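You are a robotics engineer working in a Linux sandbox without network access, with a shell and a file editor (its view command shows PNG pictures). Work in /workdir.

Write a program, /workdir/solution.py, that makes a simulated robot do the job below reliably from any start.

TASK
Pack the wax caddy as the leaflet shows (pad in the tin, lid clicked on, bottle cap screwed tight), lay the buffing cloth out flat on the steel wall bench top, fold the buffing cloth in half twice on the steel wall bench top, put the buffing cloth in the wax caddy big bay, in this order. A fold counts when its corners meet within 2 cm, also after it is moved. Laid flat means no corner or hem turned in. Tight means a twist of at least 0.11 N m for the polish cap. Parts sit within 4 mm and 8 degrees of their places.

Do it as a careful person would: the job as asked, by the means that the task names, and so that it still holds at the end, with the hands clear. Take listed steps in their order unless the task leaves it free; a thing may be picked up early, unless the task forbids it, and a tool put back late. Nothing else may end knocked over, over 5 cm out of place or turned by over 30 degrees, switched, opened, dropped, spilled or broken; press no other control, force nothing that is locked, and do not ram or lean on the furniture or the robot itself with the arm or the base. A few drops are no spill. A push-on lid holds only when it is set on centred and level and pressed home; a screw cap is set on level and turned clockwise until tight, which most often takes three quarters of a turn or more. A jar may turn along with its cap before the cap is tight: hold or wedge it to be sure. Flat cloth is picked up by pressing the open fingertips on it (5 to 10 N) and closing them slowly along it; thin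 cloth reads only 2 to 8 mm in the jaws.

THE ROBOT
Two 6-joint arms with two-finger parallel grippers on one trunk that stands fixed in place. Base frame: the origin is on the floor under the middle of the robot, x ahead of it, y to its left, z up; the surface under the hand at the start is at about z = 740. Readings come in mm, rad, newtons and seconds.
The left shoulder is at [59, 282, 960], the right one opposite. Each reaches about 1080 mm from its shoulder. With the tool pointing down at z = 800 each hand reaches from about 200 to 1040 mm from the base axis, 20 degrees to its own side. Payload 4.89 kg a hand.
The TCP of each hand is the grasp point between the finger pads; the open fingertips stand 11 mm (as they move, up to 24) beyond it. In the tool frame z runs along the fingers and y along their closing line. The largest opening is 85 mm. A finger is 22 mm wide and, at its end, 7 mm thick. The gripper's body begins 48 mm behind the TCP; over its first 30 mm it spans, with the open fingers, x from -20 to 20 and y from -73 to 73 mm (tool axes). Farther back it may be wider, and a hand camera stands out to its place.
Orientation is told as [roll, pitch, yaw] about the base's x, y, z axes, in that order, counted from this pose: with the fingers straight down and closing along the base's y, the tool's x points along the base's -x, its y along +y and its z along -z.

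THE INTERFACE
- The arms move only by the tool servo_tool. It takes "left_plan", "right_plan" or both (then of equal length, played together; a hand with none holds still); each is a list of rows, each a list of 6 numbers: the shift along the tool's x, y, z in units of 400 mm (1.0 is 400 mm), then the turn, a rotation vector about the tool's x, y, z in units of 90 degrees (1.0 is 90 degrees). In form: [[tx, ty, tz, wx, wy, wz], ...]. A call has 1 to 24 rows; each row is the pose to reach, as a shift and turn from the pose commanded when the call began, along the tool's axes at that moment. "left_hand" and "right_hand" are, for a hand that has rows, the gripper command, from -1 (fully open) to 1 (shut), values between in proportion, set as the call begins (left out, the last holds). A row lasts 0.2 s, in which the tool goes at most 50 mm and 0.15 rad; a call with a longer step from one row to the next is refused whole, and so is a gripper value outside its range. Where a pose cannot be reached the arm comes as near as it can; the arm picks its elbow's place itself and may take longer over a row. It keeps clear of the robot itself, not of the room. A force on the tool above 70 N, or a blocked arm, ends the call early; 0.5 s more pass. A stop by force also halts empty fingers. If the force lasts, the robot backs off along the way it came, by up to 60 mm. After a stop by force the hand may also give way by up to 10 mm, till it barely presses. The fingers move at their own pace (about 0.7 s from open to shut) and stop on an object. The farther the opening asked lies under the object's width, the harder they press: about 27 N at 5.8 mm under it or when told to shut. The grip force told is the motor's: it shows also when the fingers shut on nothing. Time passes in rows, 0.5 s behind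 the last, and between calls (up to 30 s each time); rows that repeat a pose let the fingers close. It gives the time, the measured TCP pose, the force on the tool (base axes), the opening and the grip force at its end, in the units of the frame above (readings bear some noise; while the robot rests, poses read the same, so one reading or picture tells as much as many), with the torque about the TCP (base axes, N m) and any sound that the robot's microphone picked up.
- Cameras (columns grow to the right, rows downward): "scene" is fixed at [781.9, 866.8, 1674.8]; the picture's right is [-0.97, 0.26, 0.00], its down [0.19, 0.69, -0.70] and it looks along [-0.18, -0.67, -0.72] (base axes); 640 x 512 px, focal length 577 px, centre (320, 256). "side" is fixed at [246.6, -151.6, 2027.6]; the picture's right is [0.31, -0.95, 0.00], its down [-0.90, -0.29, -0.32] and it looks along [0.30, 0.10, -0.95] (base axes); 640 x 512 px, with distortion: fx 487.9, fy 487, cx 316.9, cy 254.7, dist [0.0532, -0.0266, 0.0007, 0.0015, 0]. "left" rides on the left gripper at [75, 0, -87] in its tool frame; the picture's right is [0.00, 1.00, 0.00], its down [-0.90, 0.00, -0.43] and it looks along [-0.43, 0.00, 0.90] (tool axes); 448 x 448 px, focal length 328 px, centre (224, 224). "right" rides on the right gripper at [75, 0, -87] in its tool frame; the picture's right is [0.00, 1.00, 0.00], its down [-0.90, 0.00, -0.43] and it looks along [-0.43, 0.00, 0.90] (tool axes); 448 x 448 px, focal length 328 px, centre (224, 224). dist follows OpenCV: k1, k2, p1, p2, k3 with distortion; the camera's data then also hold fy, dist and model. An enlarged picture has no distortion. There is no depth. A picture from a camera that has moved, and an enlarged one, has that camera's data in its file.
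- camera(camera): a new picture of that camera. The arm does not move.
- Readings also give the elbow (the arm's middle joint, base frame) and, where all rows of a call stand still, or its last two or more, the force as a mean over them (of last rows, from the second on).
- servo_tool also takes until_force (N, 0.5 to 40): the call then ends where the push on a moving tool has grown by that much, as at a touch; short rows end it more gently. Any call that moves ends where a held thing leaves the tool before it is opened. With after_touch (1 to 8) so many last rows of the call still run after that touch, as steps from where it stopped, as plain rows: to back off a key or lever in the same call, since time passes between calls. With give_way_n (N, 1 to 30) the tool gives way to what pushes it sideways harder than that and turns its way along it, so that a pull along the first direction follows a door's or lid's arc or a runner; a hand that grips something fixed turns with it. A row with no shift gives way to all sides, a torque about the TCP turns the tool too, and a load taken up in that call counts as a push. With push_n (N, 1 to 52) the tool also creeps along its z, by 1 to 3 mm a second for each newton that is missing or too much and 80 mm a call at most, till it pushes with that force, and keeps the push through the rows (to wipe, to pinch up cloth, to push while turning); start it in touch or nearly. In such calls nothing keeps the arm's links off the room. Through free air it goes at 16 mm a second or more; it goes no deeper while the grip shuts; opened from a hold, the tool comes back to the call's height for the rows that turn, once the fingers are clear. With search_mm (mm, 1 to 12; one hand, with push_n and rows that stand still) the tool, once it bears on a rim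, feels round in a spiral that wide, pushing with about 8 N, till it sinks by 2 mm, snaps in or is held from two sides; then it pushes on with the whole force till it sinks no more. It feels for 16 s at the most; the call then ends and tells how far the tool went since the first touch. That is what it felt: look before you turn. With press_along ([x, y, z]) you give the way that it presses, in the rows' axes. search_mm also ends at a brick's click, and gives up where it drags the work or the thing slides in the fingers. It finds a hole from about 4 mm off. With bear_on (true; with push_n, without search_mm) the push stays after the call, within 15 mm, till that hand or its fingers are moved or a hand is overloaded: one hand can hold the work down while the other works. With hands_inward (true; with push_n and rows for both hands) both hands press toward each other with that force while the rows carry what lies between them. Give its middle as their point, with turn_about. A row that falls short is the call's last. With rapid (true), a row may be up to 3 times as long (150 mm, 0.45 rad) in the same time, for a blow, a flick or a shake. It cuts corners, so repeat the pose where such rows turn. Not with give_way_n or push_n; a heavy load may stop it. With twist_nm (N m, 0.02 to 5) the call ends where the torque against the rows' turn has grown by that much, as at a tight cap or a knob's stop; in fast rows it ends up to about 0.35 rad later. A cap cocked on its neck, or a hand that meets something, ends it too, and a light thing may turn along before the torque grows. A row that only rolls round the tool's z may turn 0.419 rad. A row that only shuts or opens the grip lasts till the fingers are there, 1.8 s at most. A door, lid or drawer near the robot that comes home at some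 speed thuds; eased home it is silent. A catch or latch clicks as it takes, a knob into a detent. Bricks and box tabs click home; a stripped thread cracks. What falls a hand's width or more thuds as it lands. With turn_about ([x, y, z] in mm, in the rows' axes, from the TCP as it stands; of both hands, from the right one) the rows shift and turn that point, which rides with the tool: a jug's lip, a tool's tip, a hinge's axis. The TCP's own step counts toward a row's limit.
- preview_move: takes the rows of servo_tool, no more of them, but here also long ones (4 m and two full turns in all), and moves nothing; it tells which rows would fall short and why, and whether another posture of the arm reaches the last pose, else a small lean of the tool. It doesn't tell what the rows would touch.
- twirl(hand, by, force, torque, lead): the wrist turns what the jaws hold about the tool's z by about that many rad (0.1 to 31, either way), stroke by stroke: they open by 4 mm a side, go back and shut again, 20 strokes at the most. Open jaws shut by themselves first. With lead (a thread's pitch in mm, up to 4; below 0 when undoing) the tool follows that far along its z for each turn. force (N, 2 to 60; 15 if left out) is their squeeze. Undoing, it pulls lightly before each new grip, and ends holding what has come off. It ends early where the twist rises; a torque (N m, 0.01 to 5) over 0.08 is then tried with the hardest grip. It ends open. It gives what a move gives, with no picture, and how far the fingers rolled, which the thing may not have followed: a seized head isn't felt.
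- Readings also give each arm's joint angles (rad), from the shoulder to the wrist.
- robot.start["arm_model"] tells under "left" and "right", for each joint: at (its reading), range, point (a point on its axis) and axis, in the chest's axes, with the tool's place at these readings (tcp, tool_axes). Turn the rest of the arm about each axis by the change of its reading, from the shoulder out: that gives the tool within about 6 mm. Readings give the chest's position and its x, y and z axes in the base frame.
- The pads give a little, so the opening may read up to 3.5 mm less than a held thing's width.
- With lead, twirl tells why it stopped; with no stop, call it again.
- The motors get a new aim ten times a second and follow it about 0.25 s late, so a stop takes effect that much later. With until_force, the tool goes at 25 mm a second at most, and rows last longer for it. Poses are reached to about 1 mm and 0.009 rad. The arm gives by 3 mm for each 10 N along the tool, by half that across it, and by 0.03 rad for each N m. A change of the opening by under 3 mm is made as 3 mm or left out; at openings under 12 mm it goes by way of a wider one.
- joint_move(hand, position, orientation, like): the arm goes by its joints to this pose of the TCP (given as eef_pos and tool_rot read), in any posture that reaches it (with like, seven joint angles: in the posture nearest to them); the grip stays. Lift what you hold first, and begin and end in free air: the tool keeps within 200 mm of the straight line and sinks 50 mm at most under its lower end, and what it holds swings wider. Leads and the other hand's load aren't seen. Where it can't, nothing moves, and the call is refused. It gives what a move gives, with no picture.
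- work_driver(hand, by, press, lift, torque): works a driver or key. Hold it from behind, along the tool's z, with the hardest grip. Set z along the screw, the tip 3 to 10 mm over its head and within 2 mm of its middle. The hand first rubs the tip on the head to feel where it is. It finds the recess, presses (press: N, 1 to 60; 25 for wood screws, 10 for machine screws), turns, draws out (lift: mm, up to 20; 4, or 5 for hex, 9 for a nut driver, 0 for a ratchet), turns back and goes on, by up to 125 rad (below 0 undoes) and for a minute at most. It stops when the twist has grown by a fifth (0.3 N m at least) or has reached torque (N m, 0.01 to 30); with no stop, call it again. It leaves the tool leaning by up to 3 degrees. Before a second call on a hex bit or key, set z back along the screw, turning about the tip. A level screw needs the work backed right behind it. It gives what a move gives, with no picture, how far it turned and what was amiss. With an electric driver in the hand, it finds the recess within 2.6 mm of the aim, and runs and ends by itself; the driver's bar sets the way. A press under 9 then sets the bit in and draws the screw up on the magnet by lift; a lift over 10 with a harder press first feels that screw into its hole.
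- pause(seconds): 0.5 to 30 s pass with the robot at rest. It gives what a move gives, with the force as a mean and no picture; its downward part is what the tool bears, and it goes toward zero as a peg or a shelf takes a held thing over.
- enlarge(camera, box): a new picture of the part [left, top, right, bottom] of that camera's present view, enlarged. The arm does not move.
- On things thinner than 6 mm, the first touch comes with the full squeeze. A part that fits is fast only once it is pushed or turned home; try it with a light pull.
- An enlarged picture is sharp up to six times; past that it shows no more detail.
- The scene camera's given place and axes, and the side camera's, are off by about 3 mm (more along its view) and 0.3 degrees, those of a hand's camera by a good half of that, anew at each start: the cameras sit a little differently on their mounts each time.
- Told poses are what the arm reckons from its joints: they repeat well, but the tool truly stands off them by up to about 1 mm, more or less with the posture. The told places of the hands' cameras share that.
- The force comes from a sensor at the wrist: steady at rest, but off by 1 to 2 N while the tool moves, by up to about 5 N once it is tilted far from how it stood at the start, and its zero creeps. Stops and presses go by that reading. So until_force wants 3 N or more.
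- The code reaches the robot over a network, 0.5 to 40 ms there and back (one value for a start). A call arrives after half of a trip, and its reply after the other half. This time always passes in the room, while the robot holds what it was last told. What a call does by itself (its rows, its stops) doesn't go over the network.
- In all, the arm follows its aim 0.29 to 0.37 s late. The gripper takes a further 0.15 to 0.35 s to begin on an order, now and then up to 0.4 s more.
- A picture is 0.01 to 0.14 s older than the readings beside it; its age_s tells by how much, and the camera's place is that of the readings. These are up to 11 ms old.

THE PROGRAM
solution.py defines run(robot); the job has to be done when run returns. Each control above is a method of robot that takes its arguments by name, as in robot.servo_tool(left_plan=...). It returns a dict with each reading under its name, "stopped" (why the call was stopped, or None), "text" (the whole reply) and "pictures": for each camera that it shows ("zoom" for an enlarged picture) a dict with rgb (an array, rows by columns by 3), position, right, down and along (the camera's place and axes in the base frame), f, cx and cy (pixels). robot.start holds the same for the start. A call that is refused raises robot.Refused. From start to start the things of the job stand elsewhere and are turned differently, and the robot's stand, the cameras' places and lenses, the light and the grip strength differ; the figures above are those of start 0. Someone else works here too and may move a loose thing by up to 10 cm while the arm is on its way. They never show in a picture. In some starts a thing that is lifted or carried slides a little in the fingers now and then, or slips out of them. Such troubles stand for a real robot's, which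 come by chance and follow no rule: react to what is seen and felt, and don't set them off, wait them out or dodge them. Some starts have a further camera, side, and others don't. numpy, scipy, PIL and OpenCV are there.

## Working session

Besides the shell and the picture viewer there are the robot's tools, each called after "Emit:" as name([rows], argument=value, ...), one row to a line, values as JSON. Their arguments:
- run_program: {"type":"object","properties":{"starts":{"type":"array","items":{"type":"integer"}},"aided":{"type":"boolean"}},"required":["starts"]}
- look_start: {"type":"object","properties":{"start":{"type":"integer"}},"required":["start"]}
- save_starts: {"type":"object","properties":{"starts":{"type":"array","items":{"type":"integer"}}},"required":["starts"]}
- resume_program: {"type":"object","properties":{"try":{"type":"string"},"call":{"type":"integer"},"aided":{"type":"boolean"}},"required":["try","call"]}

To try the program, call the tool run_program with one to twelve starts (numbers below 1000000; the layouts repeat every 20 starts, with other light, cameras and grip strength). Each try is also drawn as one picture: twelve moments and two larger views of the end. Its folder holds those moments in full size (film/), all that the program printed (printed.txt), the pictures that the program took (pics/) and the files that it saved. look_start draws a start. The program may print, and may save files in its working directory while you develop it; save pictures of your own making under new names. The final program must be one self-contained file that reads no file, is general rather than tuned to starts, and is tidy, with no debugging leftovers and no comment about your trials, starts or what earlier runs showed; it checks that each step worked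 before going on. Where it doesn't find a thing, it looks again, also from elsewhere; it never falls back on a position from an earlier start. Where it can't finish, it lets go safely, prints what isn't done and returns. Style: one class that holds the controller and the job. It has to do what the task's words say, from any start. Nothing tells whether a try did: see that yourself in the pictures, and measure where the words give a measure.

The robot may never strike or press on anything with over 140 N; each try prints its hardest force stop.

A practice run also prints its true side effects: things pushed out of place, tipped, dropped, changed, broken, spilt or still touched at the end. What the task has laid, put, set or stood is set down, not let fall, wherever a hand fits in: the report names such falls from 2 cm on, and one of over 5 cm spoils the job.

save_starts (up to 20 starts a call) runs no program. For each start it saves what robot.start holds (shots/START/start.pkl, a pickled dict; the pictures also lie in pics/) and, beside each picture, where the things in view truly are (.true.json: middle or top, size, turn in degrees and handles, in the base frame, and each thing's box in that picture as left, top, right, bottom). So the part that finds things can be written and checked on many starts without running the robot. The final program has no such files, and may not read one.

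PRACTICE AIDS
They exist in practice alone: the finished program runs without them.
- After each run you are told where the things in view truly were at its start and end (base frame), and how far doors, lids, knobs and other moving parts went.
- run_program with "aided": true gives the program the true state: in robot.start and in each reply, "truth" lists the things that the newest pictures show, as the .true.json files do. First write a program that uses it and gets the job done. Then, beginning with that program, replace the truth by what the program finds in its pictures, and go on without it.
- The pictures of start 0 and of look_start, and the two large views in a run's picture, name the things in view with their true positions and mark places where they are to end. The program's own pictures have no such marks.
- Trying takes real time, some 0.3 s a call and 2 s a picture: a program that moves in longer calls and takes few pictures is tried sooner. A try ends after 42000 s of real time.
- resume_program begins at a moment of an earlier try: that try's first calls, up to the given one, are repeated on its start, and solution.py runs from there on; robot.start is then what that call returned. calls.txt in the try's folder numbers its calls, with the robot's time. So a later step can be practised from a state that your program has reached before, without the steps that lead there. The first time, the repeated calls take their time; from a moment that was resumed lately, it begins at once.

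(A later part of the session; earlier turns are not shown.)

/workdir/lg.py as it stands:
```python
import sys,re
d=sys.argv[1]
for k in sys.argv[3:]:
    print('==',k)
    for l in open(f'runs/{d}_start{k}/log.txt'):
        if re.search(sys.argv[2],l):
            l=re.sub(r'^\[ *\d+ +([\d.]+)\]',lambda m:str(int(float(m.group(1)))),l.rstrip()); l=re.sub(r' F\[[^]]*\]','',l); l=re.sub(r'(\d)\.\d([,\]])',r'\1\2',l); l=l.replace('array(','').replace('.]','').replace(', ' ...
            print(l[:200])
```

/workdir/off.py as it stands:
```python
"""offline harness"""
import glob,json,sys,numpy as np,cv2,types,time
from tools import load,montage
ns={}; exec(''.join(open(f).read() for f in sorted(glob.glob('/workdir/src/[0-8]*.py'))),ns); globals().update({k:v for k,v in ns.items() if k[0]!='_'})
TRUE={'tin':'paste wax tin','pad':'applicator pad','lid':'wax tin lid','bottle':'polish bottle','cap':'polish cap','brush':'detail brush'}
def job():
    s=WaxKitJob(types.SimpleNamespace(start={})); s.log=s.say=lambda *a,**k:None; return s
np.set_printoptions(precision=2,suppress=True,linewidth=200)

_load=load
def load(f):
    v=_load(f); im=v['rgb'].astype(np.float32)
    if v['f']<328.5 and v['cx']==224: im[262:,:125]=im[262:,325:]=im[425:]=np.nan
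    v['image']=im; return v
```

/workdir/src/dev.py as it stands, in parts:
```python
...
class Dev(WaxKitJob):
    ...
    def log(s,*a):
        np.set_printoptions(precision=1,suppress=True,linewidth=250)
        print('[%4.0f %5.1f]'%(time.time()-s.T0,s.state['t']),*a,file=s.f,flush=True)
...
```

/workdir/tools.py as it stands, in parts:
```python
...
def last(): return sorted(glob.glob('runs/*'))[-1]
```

```bash
cd /workdir; cat src/30_scene.py; cat exps/full.py
```

```text
    # ------------------------------------------------- finding the parts and the caddy

    @staticmethod
    def roundness(colours, radius):
        """For each point of a plan, how much of the circle round it (radius in cells) is an edge."""
        shade = cv2.GaussianBlur(np.log(colours + 25), (0, 0), 0.8)
        along_x, along_y = np.gradient(shade, axis=(0, 1))
        strength = (along_x ** 2 + along_y ** 2).sum(-1) + 0.004
        fields = [(along_x ** 2 - along_y ** 2).sum(-1) / strength, 2 * (along_x * along_y).sum(-1) / strength]
        x, y = np.mgrid[-int(radius + 4):int(radius + 4) + 1, -int(radius + 4):int(radius + 4) + 1]
        ring = np.exp(-(np.hypot(x, y) - radius) ** 2 / 2)
        kernels = [ring * wave(2 * np.arctan2(y, x)) / ring.sum() for wave in (np.cos, np.sin)]
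        return sum(cv2.filter2D(np.nan_to_num(field), -1, kernel) for field, kernel in zip(fields, kernels))

    def likeness(self, pic, name, points, z, pitch):
        """For each point, how well the circle of this thing, seen at height z, fits there."""
        radius, colour = CIRCLES[name][:2]
        colours = self.sample(pic, points, z)
        size = 2 * int(0.55 * radius / pitch) + 1
        inside = cv2.blur(np.nan_to_num(self.tint(colours, colour)), (size, size))
        hidden = cv2.blur(np.isnan(colours[..., 0]).astype(np.float32), (2 * size, 2 * size)) > 0.12
        return np.where(hidden, np.nan, self.roundness(colours, radius / pitch) * inside)

    def find_part(self, views, name, low, high):
        """Where several views agree that the part stands, or None."""
        points = self.grid(low, high, 1.8)
        z = TABLE + PARTS[name].height - CIRCLES[name][2]
        score = self.mean_seen([self.likeness(pic, name, points, z, 1.8) for pic in views], 2)
        for other, xy in self.loose.items():
            if other != name:
                score[np.linalg.norm(points - xy, axis=-1) < PARTS[other].width / 2 + 12] = 0
        back = self.turned(self.unit(self.leaflet[1] - self.leaflet[0]), -QUARTER)
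        score[((points - self.leaflet[0]) @ back > 0) & (points[..., 1] < self.leaflet[1, 1] + 20)] = 0
        self.last = score, points  # dev
        return points.reshape(-1, 2)[score.argmax()] if score.max() > (0.28 if name == "bottle" else 0.4) else None

    def find_caddy(self, views):
        points = self.grid((300, -750), (1050, 50), 2.0)
        blue = self.mean_seen([self.tint(self.sample(pic, points, 770), "blue") for pic in views])
        border = points[tuple(self.outline(cv2.blur(blue, (3, 3)) > 0.6).T)]
        if len(border) < 300:
            return False
        middle, sides, angle = cv2.minAreaRect(border.astype(np.float32))
        self.last = sides  # dev
        angle = self.wrap(np.radians(angle) + QUARTER * (sides[0] < sides[1]), np.pi)
        if np.abs(np.sort(sides) - (222, 300)).max() > 14:
            return False
        self.caddy = {name: middle + self.turned(place, angle) for name, place in CADDY.items()}
        return True

    def find_leaflet(self, views):
        """The lower edge of the leaflet: a line 420 mm long on the bench, brighter behind than before."""
        best = 0.3
        for angle in np.radians(np.arange(-16, 17, 2)):
            points = self.turned(self.grid((-230, -600), (230, 600), 3.0), angle) + (800, 0)
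            steps = []
            for pic in views:
                colours = self.sample(pic, points, TABLE + 1)
                behind, before = np.roll(colours, -2, 0), np.roll(colours, 2, 0)
                rise = np.log((behind[..., 0] + 25) / (before[..., 0] + 25))
                steps.append(np.tanh(8 * rise) * self.tint(behind, "white"))
            score = cv2.blur(self.mean_seen(steps, 2), (140, 2))[4:-4, 70:-70]
            if score.max() > best:
                best, middle = score.max(), points[4:-4, 70:-70].reshape(-1, 2)[score.argmax()]
                self.leaflet = middle + self.turned([[0, -210], [0, 210]], angle)
        self.last = best  # dev
        return best > 0.3

    def find_heap(self, views):
        points = self.grid((200, -600), (1050, 700), 2.0)
        purple = self.mean_seen([self.tint(self.sample(pic, points, TABLE + 10), "purple") for pic in views])
        border = points[tuple(self.outline(purple > 0.4).T)]
        if len(border) > 100:
            self.cloth = border
        return len(border) > 100

    def fit_circle(self, pic, name, xy, z):
        """The middle and radius of the thing's circle near xy in a close picture, or None."""
        radius = CIRCLES[name][0]
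        points = self.grid(xy - radius - 22, xy + radius + 22, 0.7)
        score = np.nan_to_num(self.likeness(pic, name, points, z, 0.7))
        score[np.linalg.norm(points - xy, axis=-1) > 16] = 0
        self.last = score.max()  # dev
        if score.max() < 0.15:
            return None
        circle = np.array([*points.reshape(-1, 2)[score.argmax()], radius])
        rays = np.stack([wave(np.linspace(0, 2 * np.pi, 120, endpoint=False)) for wave in (np.cos, np.sin)], -1)
        for band in (1.8, 1.0):
            radii = circle[2] + np.arange(-band - 0.6, band + 0.6, 0.1)
            shade = np.log(self.sample(pic, circle[:2] + rays[:, None] * radii[:, None], z) + 25)
            slope = np.linalg.norm(ndimage.gaussian_filter(shade, (0.7, 1.5, 0), (0, 1, 0)), axis=-1)[:, 6:-6]
            seen = np.isfinite(slope).all(1)
            edge = circle[:2] + rays[seen] * radii[6:-6][slope[seen].argmax(1), None]
            circle = least_squares(lambda c: np.linalg.norm(edge - c[:2], axis=1) - c[2], circle,
                                   loss="cauchy", f_scale=0.2).x
        return circle

    def centre(self, hand, name, xy, top):
        """Measures where a round thing under the hand's camera is; None if it is not there."""
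        self.note(self.robot.pause(seconds=0.5))
        z = top - CIRCLES[name][2]
        circle = self.fit_circle(self.picture(hand, [*xy, z], 52), name, xy, z)
        self.log("centre", name, xy, circle, round(float(self.last), 2), self.true_at(name))  # dev
        if circle is None:
            return None
        return circle[:2] - self.turned(self.lens_error[hand], self.pose(hand)[5])

    def calibrate(self):
        """Finds how the right camera sits: its error changes sign when the hand turns half round."""
        seen = []
        for yaw in (QUARTER, -QUARTER):
            self.travel("right", self.overhead(self.caddy["middle well"], 760, yaw))
            seen.append(self.centre("right", "middle well", self.caddy["middle well"], 760))
        if any(xy is None for xy in seen) or np.linalg.norm(seen[0] - seen[1]) > 12:
            return False
        self.lens_error["right"] += self.turned((seen[0] - seen[1]) / 2, -QUARTER)
        self.shift_caddy((seen[0] + seen[1]) / 2 - self.caddy["middle well"])
        return True

    def shift_caddy(self, shift):
        self.caddy = {name: xy + shift for name, xy in self.caddy.items()}

    def survey(self, names):
        """Looks over the whole bench with both hand cameras for the fixed things and these parts."""
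        for height in (520, 470, 580):
            self.fly({hand: self.detour(hand, self.at(PARKED[hand], 1100, 0.0), 900) for hand in HANDS},
                     dict.fromkeys(HANDS, 85))
            views = []
            for x, y in ((420, 480), (680, 480), (680, 320), (420, 320), (420, 140), (680, 140)):
                self.fly({"left": [self.eye((x, y), height, (-40, 0))],
                          "right": [self.eye((x, y - 530), height, (-40, 0))]})
                views += [self.picture(hand) for hand in HANDS]
            if self.find_caddy(views) and self.find_leaflet(views) and self.find_heap(views):
                break
        else:
            raise Unfinished("the caddy, the leaflet or the cloth was not found")
        for name in names:
            self.update_part(views, name, (230, -560), (920, 640))
        self.log("survey", self.caddy["bay"], self.leaflet.ravel(), self.loose)  # dev

    def update_part(self, views, name, low, high):
        xy = self.find_part(views, name, low, high)
        self.loose.pop(name, None)
        if xy is not None:
            self.loose[name] = xy

    def look_again(self, hand, name):
        """Looks from three sides for a part that is not where it was thought to be."""
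        self.say("look again " + name, [hand])  # dev
        xy = self.loose[name]
        views = []
        for offset in ((-170, 0), (-70, -110), (-70, 110)):
            self.travel(hand, self.eye(xy, 440, offset), 85)
            views.append(self.picture(hand))
        self.update_part(views, name, xy - 200, xy + 200)
        self.log("found", self.loose.get(name), self.T.get(TRUE[name]))  # dev
def run(robot):
    import traceback
    s=Dev(robot)
    try:
        try: s.pack_caddy(); s.log('PACKED')
        except Exception as e:
            s.log('FAILED PACK',repr(e),traceback.format_exc()[-600:]); s.stand({h:85 for h in HANDS}); s.follow({h:[s.raised(h,900)] for h in HANDS}); s.sweep()
        s.fold_and_stow(); s.log('DONE')
    except Exception as e: s.log('FAILED',repr(e),traceback.format_exc()[-600:])
    for h in HANDS: s.park(h)
```

```bash
cd /workdir; for k in 41 44; do python3 lg.py 019 '.' $k | awk '/gripped cap/{f=1} /FAILED PACK/{exit} f' | cut -c1-170 | head -26; echo; done
```

```text
263 gripped cap | r [432,280,768] o24.8 g37.4
266 carried cap top 936 | r [486,142,781] o0.0 g21.6 stopped in row 7 (right hand): the held thing left the tool; the comma
266 look again cap | r [486,142,781] o0.0 g21.6 stopped in row 7 (right hand): the held thing left the tool; the comma
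271 found [401.2 210] {'name': 'polish cap','centre': [400,212,749],'size': [25,25,17],'yaw': -31,'tilt': 180,'foot_top_z': [740,757]}
274 centre cap [401.2 210] [399.7 210.   11. ] 0.49 ([400,212,749],180)
279 gripped cap | r [399,210,767] o24.8 g37.7
287 carried cap top 936 | r [787,-452,935] o24.8 g37.7
288 centre bottle [ 787.4 -387] [ 788.6 -387.9   18] 0.83 ([787,-386,788],0)
296 lowered gap 6.0 | r [787,-387,860] o24.3 g37.6 stopped in row 9 (right hand): the force on the tool changed by as muc
300 carried cap top 878 | r [638,-377,790] o24.3 g37.6
302 lowered gap -0.1 | r [639,-376,771] o24.3 g37.6 stopped in row 9 (right hand): the force on the tool changed by as muc
307 carried cap top 936 | r [788,-453,935] o24.3 g38.0
308 centre bottle [ 788.2 -387] [ 788.6 -387.9   18] 0.82 ([787,-386,788],0)
316 lowered gap 5.7 | r [788,-387,860] o24.3 g36.8 stopped in row 9 (right hand): the force on the tool changed by as muc
333 searched gap 5.9 | r [789,-386,860] o24.3 g37.7
338 carried cap top 878 | r [474,-132,784] o24.3 g37.8
341 lowered gap -0.1 | r [473,-132,767] o24.3 g37.5 stopped in row 8 (right hand): the force on the tool changed by as muc
359 survey [ 636. -375 [ 812.  -227.7  797.3  192. ] {'brush': [501,302])}
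374 survey [ 636. -375 [ 812.  -227.7  797.3  192. ] {'brush': [501,302]),'cap': [ 473. ,-133])}
381 centre cap [ 473.  -133] [ 474.2 -135.3   11] 0.38 ([474,-133,749],180)
386 gripped cap | r [474,-134,768] o24.8 g37.5
392 carried cap top 936 | r [783,-451,935] o24.8 g37.7
393 centre bottle [ 785.  -385] [ 788.8 -388.    18] 0.84 ([788,-386,788],0)
401 lowered gap 6.2 | r [788,-387,861] o24.8 g38.6 stopped in row 9 (right hand): the force on the tool changed by as muc
404 carried cap top 878 | r [639,-377,790] o24.8 g37.7
407 lowered gap -0.0 | r [639,-376,771] o24.8 g38.0 stopped in row 9 (right hand): the force on the tool changed by as muc

238 gripped cap | r [559,125,768] o24.7 g28.3
245 carried cap top 936 | r [737,-410,935] o24.7 g28.0
246 centre bottle [ 737.7 -345] [ 736.5 -345.7   18] 0.83 ([738,-345,788],0)
254 lowered gap 3.8 | r [737,-345,858] o24.7 g27.9 stopped in row 9 (right hand): the force on the tool changed by as muc
258 carried cap top 878 | r [587,-335,790] o24.7 g27.3
260 lowered gap 4.3 | r [588,-335,776] o24.7 g28.1 stopped in row 8 (right hand): the force on the tool changed by as muc
264 carried cap top 936 | r [737,-411,935] o24.7 g27.6
265 centre bottle [ 737.  -345] None 0.03 ([738,-367,934],110)
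272 carried cap top 816 | r [500,-103,784] o24.7 g27.8
274 lowered gap 4.2 | r [498,-104,772] o24.7 g27.4 stopped in row 8 (right hand): the force on the tool changed by as muc
288 survey [ 552.3 -333] [ 753.6 -154.5  768.2  265] {'brush': [408,269])}
305 survey [ 552.  -333] [ 753.6 -154.5  768.2  265] {'brush': [408,269])}
305 uncover cap [576.6 271]
309 spots {'left': ([687.,382),45)} 40
320 shut | l [688,382,767] o6.5 g6.6
336 survey [ 552.2 -333] [ 753.6 -154.5  768.2  265] {'brush': [408,269])}
336 uncover cap [620.1 311]
340 spots {'left': ([731.,422),45)} 40
351 shut | l [731,422,767] o4.8 g6.5
370 survey [ 552.1 -333] [ 753.6 -154.5  768.2  265] {'brush': [408,269])}
385 survey [ 552.2 -333] [ 753.6 -154.5  768.2  265] {'brush': [408,269])}
402 survey [ 552.4 -333] [ 753.6 -154.5  768.2  265] {'brush': [408,269])}
418 survey [ 552.2 -333] [ 756.6 -154.6  771.2  265] {'brush': [408,269])}
434 survey [ 552.3 -333] [ 753.6 -154.5  768.2  265] {'brush': [408,269])}
449 survey [ 552.3 -334. ] [ 756.6 -154.6  771.2  265] {'brush': [408,269])}
464 survey [ 552.2 -333] [ 753.6 -154.5  768.2  265] {'brush': [408,269])}
Exception ignored on flushing sys.stdout:
BrokenPipeError: [Errno 32] Broken pipe
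```

```bash
cd /workdir; python3 lg.py 019 'searched|look again|uncover|PACKED' 40 42 43 45 46 47 48 49 50 51 | sed -E 's/\| r \[[^]]*\]//' | cut -c1-70 | paste -sd' ' | sed 's/== /\n/g'
```

```text
40 174 searched gap -0.2  o56.4 g26.7 294 searched gap -0.1  o24.8 g29.1 stopped in row 2 (right hand): it s 391 PACKED 
42 295 searched gap -1.2  o24.4 g31.7 401 PACKED 
43 169 searched gap -0.5  o56.8 g41.5 301 searched gap -1.6  o24.4 g42.0 367 PACKED 
45 95 searched gap -1.7  o54.9 g44.0 200 searched gap 0.2  o56.7 g43.3 stopped in row 2 (right hand): it sa 316 searched gap -0.4  o24.9 g44.6 stopped in row 2 (right hand): it s 408 PACKED 
46 71 searched gap -2.5  o54.9 g30.5 259 searched gap -1.7  o24.7 g30.8 350 PACKED 
47 204 uncover cap [697.  226] 325 searched gap -2.4  o24.8 g26.4 417 PACKED 
48 77 searched gap 7.5  o55.2 g23.9 stopped in row 2 (right hand): it san 122 searched gap 10.1  o43.6 g25.0 stopped in row 2 (right hand): it s 187 searched gap -0.2  o43.2 g24.6 stopped in row 2 (right hand): it s 345 searched gap -0.2  o24.4 g25.4 stopped in row 2 (right hand): it s 413 PACKED 
49 44 look again tin  o0.0 g0.1 stopped in row 6 (right hand): the held t 78 searched gap 9.7  o56.0 g40.1 stopped in row 2 (right hand): it san 153 searched gap 0.2  o57.6 g39.4 stopped in row 2 (right hand): it sa 340 PACKED 
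50 270 searched gap -3.0  o24.8 g28.1 367 PACKED 
51 43 look again tin  o0.0 g13.6 stopped in row 10 (right hand): the held 53 look again tin  o72.3 g0.1 83 searched gap 0.1  o55.2 g33.4 stopped in row 2 (right hand): it san 101 look again pad  o19.2 g1.2 stopped in row 4 (right hand): the held 118 look again pad  o22.5 g2.0 stopped in row 11 (right hand): the hel 207 searched gap -1.1  o56.7 g32.0 260 look again bottle  o0.0 g25.6 stopped in row 10 (right hand): the  428 PACKED
```

```bash
cd /workdir
python3 - <<'E'
import re
for k in range(40,52):
    out=[];cur=None
    for l in open(f'runs/019_start{k}/log.txt'):
        if 'PACK' in l: break
        m=re.search(r'gripped (\w+)',l)
        if m and '| r' in l: out.append('|'+m.group(1))
        m=re.search(r'(lowered|searched) gap (\S+) \| r \[(\S+), (\S+), (\S+)\] F\[(\S+), (\S+), (\S+)\]',l)
        if m:
            x,y,z=map(float,m.groups()[2:5])
            if m.group(1)=='lowered': last=(x,y); out.append(m.group(2))
            else: out.append('S%s(%.1f,%.1f)'%(m.group(2),x-last[0],y-last[1]))
    print(k,' '.join(out)[:260])
E
```

```text
40 |tin -0.1 |pad 0.2 |lid 5.6 -0.1 5.3 S-0.2(0.3,-0.8) |bottle 0.2 |cap 4.8 -0.0 5.3 S-0.1(0.7,-0.9) |brush 0.1
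41 |tin |tin 4.1 |pad 1.1 |lid 0.2 |bottle |bottle -0.2 |cap |cap 6.0 -0.1 5.7 S5.9(0.8,0.2) -0.1 |cap 6.2 -0.0 6.4 S6.3(0.2,0.1) 0.4
42 |tin 0.7 |pad 0.4 |lid 6.1 0.5 -1.2 |bottle 4.6 |cap 12.3 8.2 4.4 S-1.2(3.2,-0.4) |brush 0.1
43 |tin 0.5 |pad -0.3 |lid 5.2 0.4 5.1 S-0.5(-1.0,-0.4) |bottle 0.7 |cap 4.6 0.1 4.9 S-1.6(1.2,-1.8) |brush 0.5
44 |tin 14.6 S-0.3(0.9,-1.3) |pad -1.0 |lid 6.1 1.0 4.5 S-1.6(0.5,-1.3) |bottle 0.5 |cap 3.8 4.3 4.2
45 |tin 14.0 S-1.7(0.9,-0.5) |pad -0.0 |lid 6.7 0.2 6.4 S0.2(2.3,0.0) |bottle -0.0 |cap 4.9 0.1 5.8 S-0.4(0.0,-0.7) |brush -0.0
46 |tin 14.1 S-2.5(0.4,-0.9) |pad -0.1 |lid 0.2 |bottle 0.3 |cap 5.7 0.3 5.1 S-1.7(-1.7,2.8) |brush -0.0
47 |tin 0.2 |pad -0.0 |lid 0.3 |bottle -0.2 |cap 5.0 0.6 4.4 S-2.4(0.0,2.7) |brush 0.3
48 |tin 15.2 S7.5(-0.7,-4.2) |pad 18.0 0.5 17.5 S10.1(-1.2,-1.7) 3.5 |pad 18.3 0.4 17.5 S-0.2(-1.0,-1.2) |lid 2.3 |bottle 5.4 |cap 6.3 0.7 5.7 S-0.2(1.6,-0.6) |brush 0.5
49 |tin |tin 15.3 S9.7(-0.4,3.0) |pad 0.8 |lid 6.5 0.3 6.6 S0.2(0.3,0.9) |bottle 0.3 |cap -0.1 |brush -0.0
50 |tin 0.3 |pad -0.1 |lid 0.2 |bottle 0.1 |cap 3.8 -0.5 3.5 S-3.0(0.6,-0.8) |brush -0.4
51 |tin |tin 14.4 S0.1(0.2,0.6) |pad |pad |pad -0.2 |lid 5.7 -0.2 5.8 S-1.1(-1.4,-5.5) |bottle |bottle 4.2 |cap 3.3 -2.8 0.4 |brush 0.3
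```

```bash
cd /workdir; cat vs.py; for k in 40 44 45 49 50; do echo "== $k"; python3 lg.py 019 'VIEW|HOIST|SPREAD|HAUL|taut' $k | awk '/VIEW/{printf "\n%s %s ", $3,$4; next} /==/{next} {printf "%s ", ($2=="taut")?$3:$2}' | head -14 | paste -sd'|' | cut -c1-420; done
```

```text
"""python3 vs.py run start[:first[:last[:step]]] ... : plan views of the cloth at each VIEW"""
from off import *
import re
def tile(b,lab,half=230,px=300,gain=1.7):
    v=load(b); s=job(); T=v['known'].get('buffing cloth') if 'known' in v else v['cloth']; m=np.array(T['centre'][:2]); p=2*half/px
    pts=s.grid(m-half,m+half,p)[:px,:px]; im=np.nan_to_num(s.sample(v,pts,741))
    g=im.mean(-1); mask=s.tint(cv2.GaussianBlur(im,(0,0),1),'purple')>.5
    g=cv2.GaussianBlur(g,(0,0),.7); mu=np.median(g[mask]) if mask.any() else 100
    o=np.where(mask,np.clip(150+(g/mu-1)*420,0,255),255).astype(np.uint8); im=cv2.cvtColor(o,cv2.COLOR_GRAY2BGR)
    for i,c in enumerate(T['own_corners']):
        q=((np.array(c[:2])-(m-half))/p).astype(int); cv2.circle(im,(int(q[1]),int(q[0])),3,(0,0,255),1); cv2.putText(im,'%d'%i+(':%d'%(c[2]-740) if c[2]>743 else ''),(int(q[1])+3,int(q[0])+12),0,.4,(0,0,255),1)
    cv2.putText(im,lab,(3,12),0,.42,(200,0,0),1); cv2.rectangle(im,(0,0),(px-1,px-1),(0,0,0),1); return im
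def sheet(ims,cols=6):
    while len(ims)%cols: ims.append(ims[0]*0)
    cv2.imwrite('m1.png',np.vstack([np.hstack(ims[i:i+cols]) for i in range(0,len(ims),cols)]))
if __name__=='__main__':
    ims=[]
    for a in sys.argv[2:]:
        k,*sl=a.split(':'); d=f'runs/{sys.argv[1]}_start{k}'; L=open(d+'/log.txt').read().split('\n'); V=[]
        for i,l in enumerate(L):
            m=re.search(r'VIEW p(\d+) ([\d.]+)',l)
            if m:
                act=next((re.search('HOIST|SPREAD|HAUL|GAUGE|UNTUCK|FLIP|TUG',x).group(0) for x in L[i+1:i+6] if re.search('HOIST|SPREAD|HAUL|GAUGE|UNTUCK|FLIP|TUG',x)),'')
                V.append((glob.glob(d+'/p%03d_*.png'%int(m.group(1)))[0],f'{k}/{len(V)} {m.group(2)} then {act}'))
        for b,lab in V[slice(*[int(x) if x else None for x in sl]) if sl else slice(None)]: ims.append(tile(b,lab))
    sheet(ims)
== 40
|p47 0.296 HOIST |p52 0.756 HOIST |p57 0.637 HOIST |p62 0.599 HOIST |p67 0.502 HOIST |p72 0.617 SPREAD 170 |p77 0.826 HAUL |p82 0.840 SPREAD 212 |p87 0.871 HAUL |p92 0.881 SPREAD 212 |p97 0.877 HAUL |p102 0.882 SPREAD 213 |p107 0.875 HAUL 
== 44
|p187 0.327 HOIST |p192 0.364 HOIST |p197 0.412 HOIST |p202 0.617 SPREAD 219 |p207 0.826 HAUL |p212 0.799 SPREAD 219 |p217 0.805 HAUL |p222 0.819 SPREAD 217 |p227 0.816 HAUL |p232 0.807 SPREAD 197 |p237 0.826 HAUL |p242 0.857 SPREAD 213 |p247 0.888 HAUL 
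== 45
|p49 0.313 HOIST |p54 0.603 HOIST |p59 0.681 SPREAD 211 |p64 0.850 HAUL |p69 0.957 SPREAD 213 |p74 0.982 HAUL |p79 0.989 SPREAD 212 |p84 0.988 HAUL |p89 0.991 SPREAD 212 |p94 0.986 HAUL |p99 0.989 SPREAD 212 |p104 0.991 HAUL |p109 0.994 SPREAD 213 
== 49
|p49 0.297 HOIST |p54 0.684 SPREAD 200 |p59 0.957 HAUL |p64 0.967 SPREAD 213 |p69 0.979 HAUL |p74 0.975 SPREAD 212 |p79 0.980 HAUL |p84 0.977 SPREAD 212 |p89 0.978 HAUL |p94 0.978 SPREAD 212 |p99 0.979 HAUL |p104 0.979 SPREAD 213 |p109 0.980 HAUL 
== 50
|p46 0.311 HOIST |p51 0.718 SPREAD |p56 0.712 SPREAD 198 |p61 0.790 SPREAD 205 |p66 0.857 HAUL |p71 0.867 SPREAD 214 |p76 0.880 HAUL |p81 0.882 SPREAD 213 |p86 0.882 HAUL |p91 0.880 SPREAD 213 |p96 0.882 HAUL |p101 0.885 SPREAD 213 |p106 0.889 HAUL 
```

```bash
cd /workdir; python3 vs.py 019 40:0:6 44:0:6 45:0:6 50:0:6
```

```text
(no output)
```

View /workdir/m1.png

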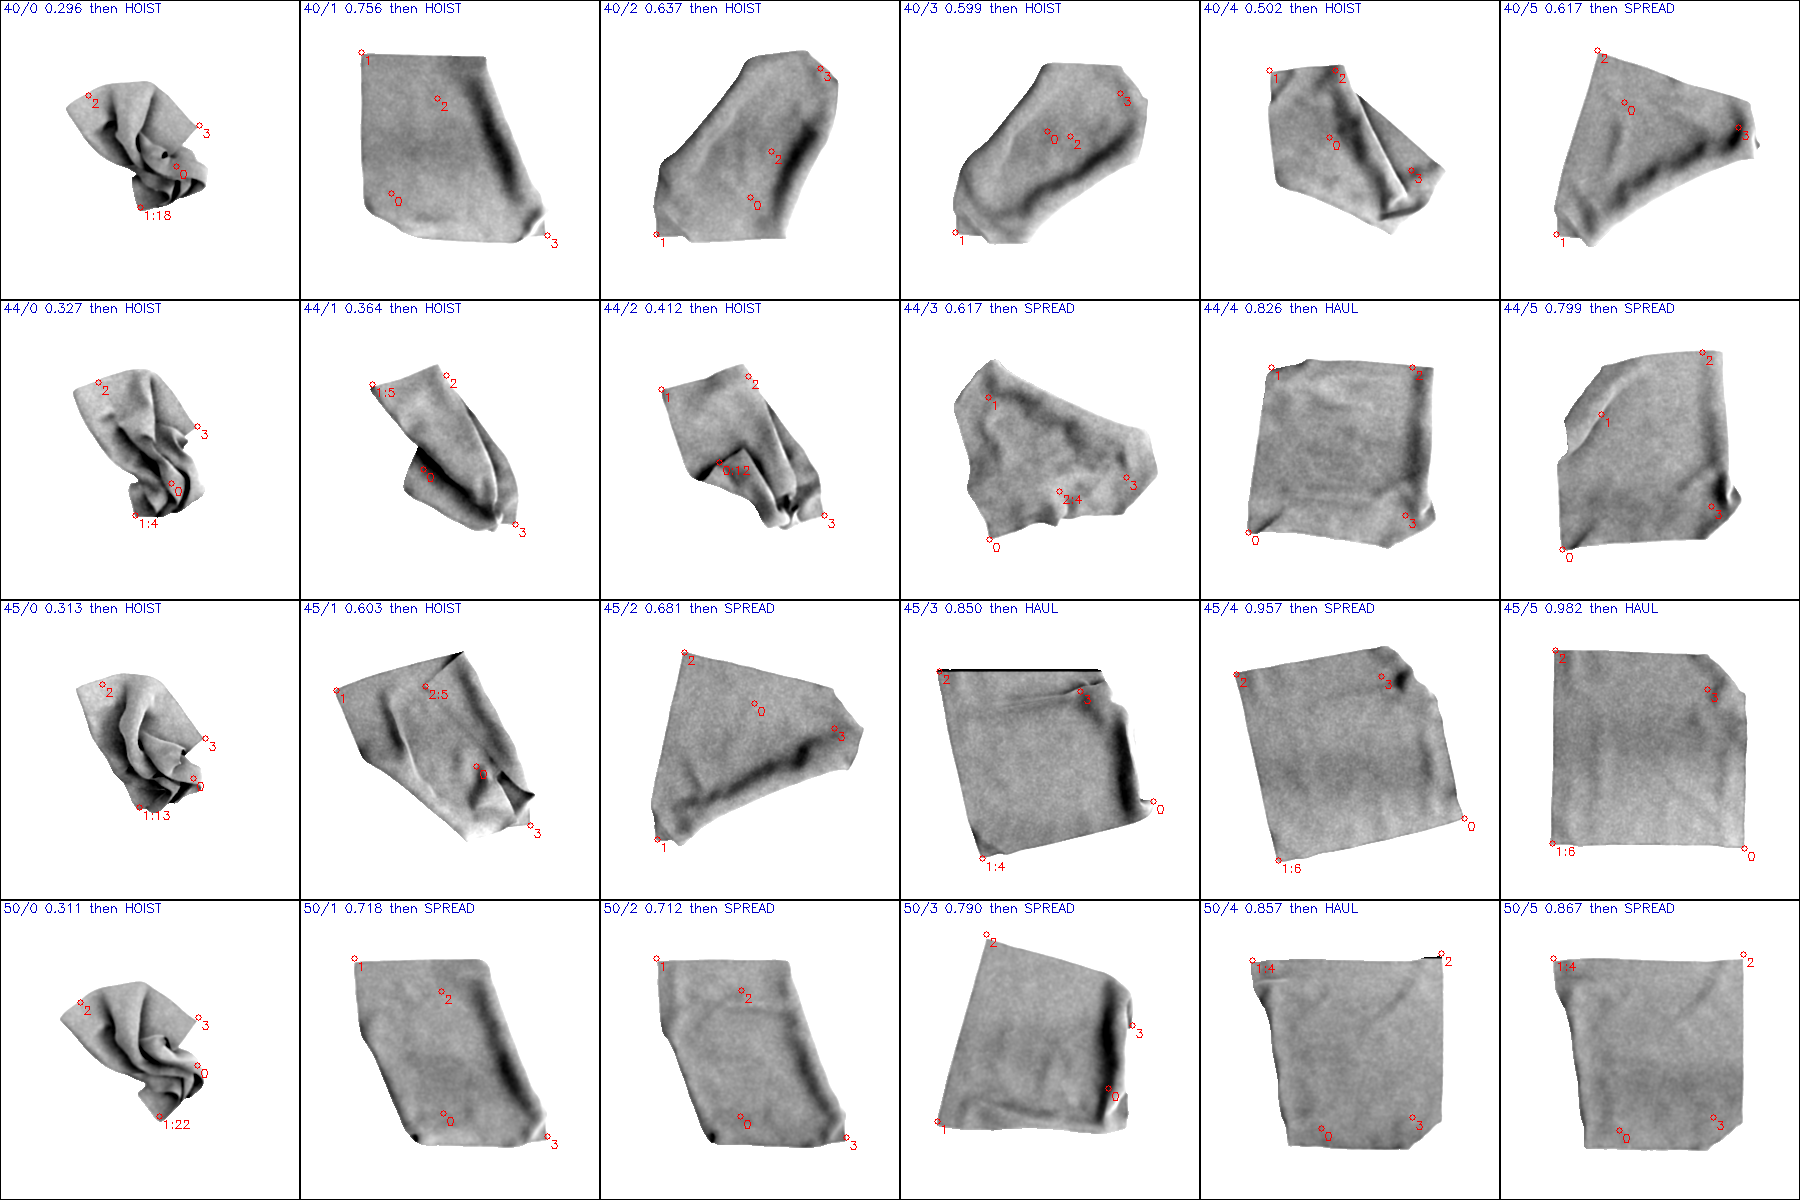

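```bash
cd /workdir; grep -h -B3 -A2 "blocked" runs/019_start*/log.txt | grep -vE "VIEW|^--" | sed -E 's/F\[[^]]*\]//g; s/^\[ *[0-9]+ +/[/; s/array//g' | cut -c1-210 | head -14; grep -c blocked runs/019_start*/log.txt | paste -sd' '; sed -n '1,/def view_cloth/p' src/50_outline.py
```

```text
[940.8] SPREAD
[940.8] spots {'left': (([637., 148.]), -84), 'right': (([432., 144.]), -89)} 36
[950.6] shut | l [629.1, 148.1, 765.5]  o2.5 g24.3 | r [441.9, 144.6, 767.0]  o2.5 g28.7  
[951.3] lifted | l [627.9, 147.9, 765.9]  o2.5 g24.7 | r [443.7, 144.3, 767.5]  o2.5 g29.0 stopped in row 1 (left hand): the arm was blocked (arm near the other  
[952.0] taut 183 | l [627.5, 147.9, 766.0]  o2.5 g24.1 | r [444.4, 144.0, 767.6]  o2.5 g29.2 stopped in row 1 (left hand): the arm was blocked (forearm on the othe 
[968.2] HAUL
[987.3] spots {'left': (([742., 152.]), -90), 'right': (([541., 140.]), -84)} 36
[999.7] shut | l [736.2, 151.2, 765.7]  o4.0 g8.1 | r [548.9, 140.3, 766.8]  o2.5 g28.5  
[1000.6] lifted | l [735.9, 151.0, 765.7]  o4.3 g8.4 | r [548.4, 139.3, 773.1]  o2.5 g29.0  
[1001.6] taut 184 | l [734.0, 151.0, 766.0]  o3.1 g5.4 | r [550.1, 138.2, 775.0]  o2.5 g29.1 stopped in row 3 (left hand): the arm was blocked (arm near the other  
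[1019.1] HAUL
[1027.8] pair 1.7 1.4 + 0.6 [769.3 186.8] [516.9 152.3] 1
[1027.8] SPREAD
[1027.8] spots {'left': (([738., 177.]), -95), 'right': (([549., 146.]), -80)} 36
runs/019_start40/log.txt:4 runs/019_start41/log.txt:0 runs/019_start42/log.txt:0 runs/019_start43/log.txt:0 runs/019_start44/log.txt:0 runs/019_start45/log.txt:0 runs/019_start46/log.txt:1 runs/019_start47/log.txt:0 runs/019_start48/log.txt:0 runs/019_start49/log.txt:0 runs/019_start50/log.txt:0 runs/019_start51/log.txt:0

    # ----------------------------------------------------------- seeing the cloth

    def trace(self, views, middle, half):
        """The cloth's outline, anticlockwise in steps of 1 mm, and its height, from the shift between views."""
        points = self.grid(middle - half, middle + half, 1.0)
        tints = np.array([self.tint(cv2.GaussianBlur(self.sample(pic, points, TABLE + 1), (0, 0), 0.8), "purple")
                          for pic in views])
        merged = self.mean_seen(tints)
        cells = self.outline(merged > 0.5).astype(float)
        if len(cells) < 200:
            raise Unfinished("the cloth was lost from view")
        if cv2.contourArea(cells.astype(np.float32), True) < 0:
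            cells = cells[::-1]
        cells = ndimage.gaussian_filter1d(cells, 1.2, axis=0, mode="wrap")
        run = np.cumsum(np.linalg.norm(cells - np.roll(cells, 1, 0), axis=1))
        cells = np.stack([np.interp(np.arange(run[-1]), run, column, period=run[-1]) for column in cells.T], -1)
        outward = self.turned(np.roll(cells, -3, 0) - np.roll(cells, 3, 0), -QUARTER)
        outward /= np.linalg.norm(outward, axis=1, keepdims=True) + 1e-6
        cells += 0.5 * outward
        shifts, slants = [], []
        for pic, tint in zip(views, tints):
            mask = np.zeros(merged.shape, np.uint8)
            cv2.fillPoly(mask, [self.outline(np.where(np.isnan(tint), merged, tint) > 0.5)[:, ::-1].copy()], 1)
            depth = cv2.distanceTransform(mask, cv2.DIST_L2, 5) - cv2.distanceTransform(1 - mask, cv2.DIST_L2, 5)
            shifts.append(ndimage.map_coordinates(cv2.GaussianBlur(depth, (0, 0), 1), cells.T, order=1))
            slants.append(((points[0, 0] + cells - pic["position"][:2]) * outward).sum(1) / (pic["position"][2] - TABLE))
        slants = np.array(slants) - np.mean(slants, 0)
        heights = (np.array(shifts) * slants).sum(0) / ((slants ** 2).sum(0) + 1e-6)
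        return points[0, 0] + cells, heights - np.clip(np.percentile(heights, 15), -3, 2)

    def corners(self, border, heights):
        """The points of the outline; doubt is small where it is square, sharp and low, as a free corner is."""
        count = len(border)
        ahead, behind = np.roll(border, -14, 0) - border, border - np.roll(border, 14, 0)
        bend = self.wrap(self.bearing(ahead.T) - self.bearing(behind.T))
        found = []
        for index in np.nonzero((bend == ndimage.maximum_filter1d(bend, 41, mode="wrap")) & (bend > 0.5))[0]:
            legs = [border[(index + side * np.arange(5, 26)) % count] for side in (1, -1)]
            ways = [self.unit(leg[11:].mean(0) - leg[:10].mean(0)) for leg in legs]
            crooked = max(np.std(leg @ self.turned(way, QUARTER)) for leg, way in zip(legs, ways))
            angle = self.wrap(self.bearing(ways[1]) - self.bearing(ways[0]) - QUARTER)
            inward = self.turned(ways[0], (angle + QUARTER) / 2)
            near, far = (np.clip(heights[(index + np.arange(-span, span + 1)) % count], 0, 20).mean() for span in (12, 40))
            doubt = abs(angle) / 0.35 + near / 3 + far / 8 + crooked / 1.5
            found.append(Corner(border[index] - 1.5 * inward, inward, index, doubt))
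        return found

    def share(self):
        """How much of the cloth's area its outline holds."""
        return cv2.contourArea(self.cloth.astype(np.float32)) / CLOTH ** 2

    def lies_flat(self, corners):
        """Tells whether the outline is the whole square, with four free corners and no dent in a hem."""
        best = sorted(sorted(corners, key=lambda corner: corner.doubt)[:4], key=lambda corner: corner.index)
        if len(best) < 4 or max(corner.doubt for corner in best) > 3.2 or self.share() < 0.975:
            return False
        square = np.array([corner.xy for corner in best], np.float32)
        dent = max(cv2.pointPolygonTest(square, tuple(xy), True) for xy in self.cloth[::4])
        self.log("flat?", round(dent, 1), np.linalg.norm(square - np.roll(square, 1, 0), axis=1))  # dev
        return dent < 8 and np.linalg.norm(square - np.roll(square, 1, 0), axis=1).min() > CLOTH - 15

    def spot_cloth(self, hand, around, half):
        """Looks down on where the cloth should be, or searches the bench; gives the picture and its middle."""
        for _ in range(4):
            self.fly({hand: self.detour(hand, self.eye(around, 520), 900),
                      OTHER[hand]: self.detour(OTHER[hand], self.at(PARKED[OTHER[hand]], 1040, 0.0), 900)}, {hand: 85})
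            pic = self.picture(hand, [*around, TABLE], half)
            found = self.find_heap([pic])
            if not found:
                self.survey([])
            middle = (self.cloth.min(0) + self.cloth.max(0)) / 2
            if found and np.abs(self.cloth - around).max() < half - 15:
                return pic, middle
            around, half = middle, 310
        raise Unfinished("the cloth could not be seen as a whole")

    def view_cloth(self, around):
```

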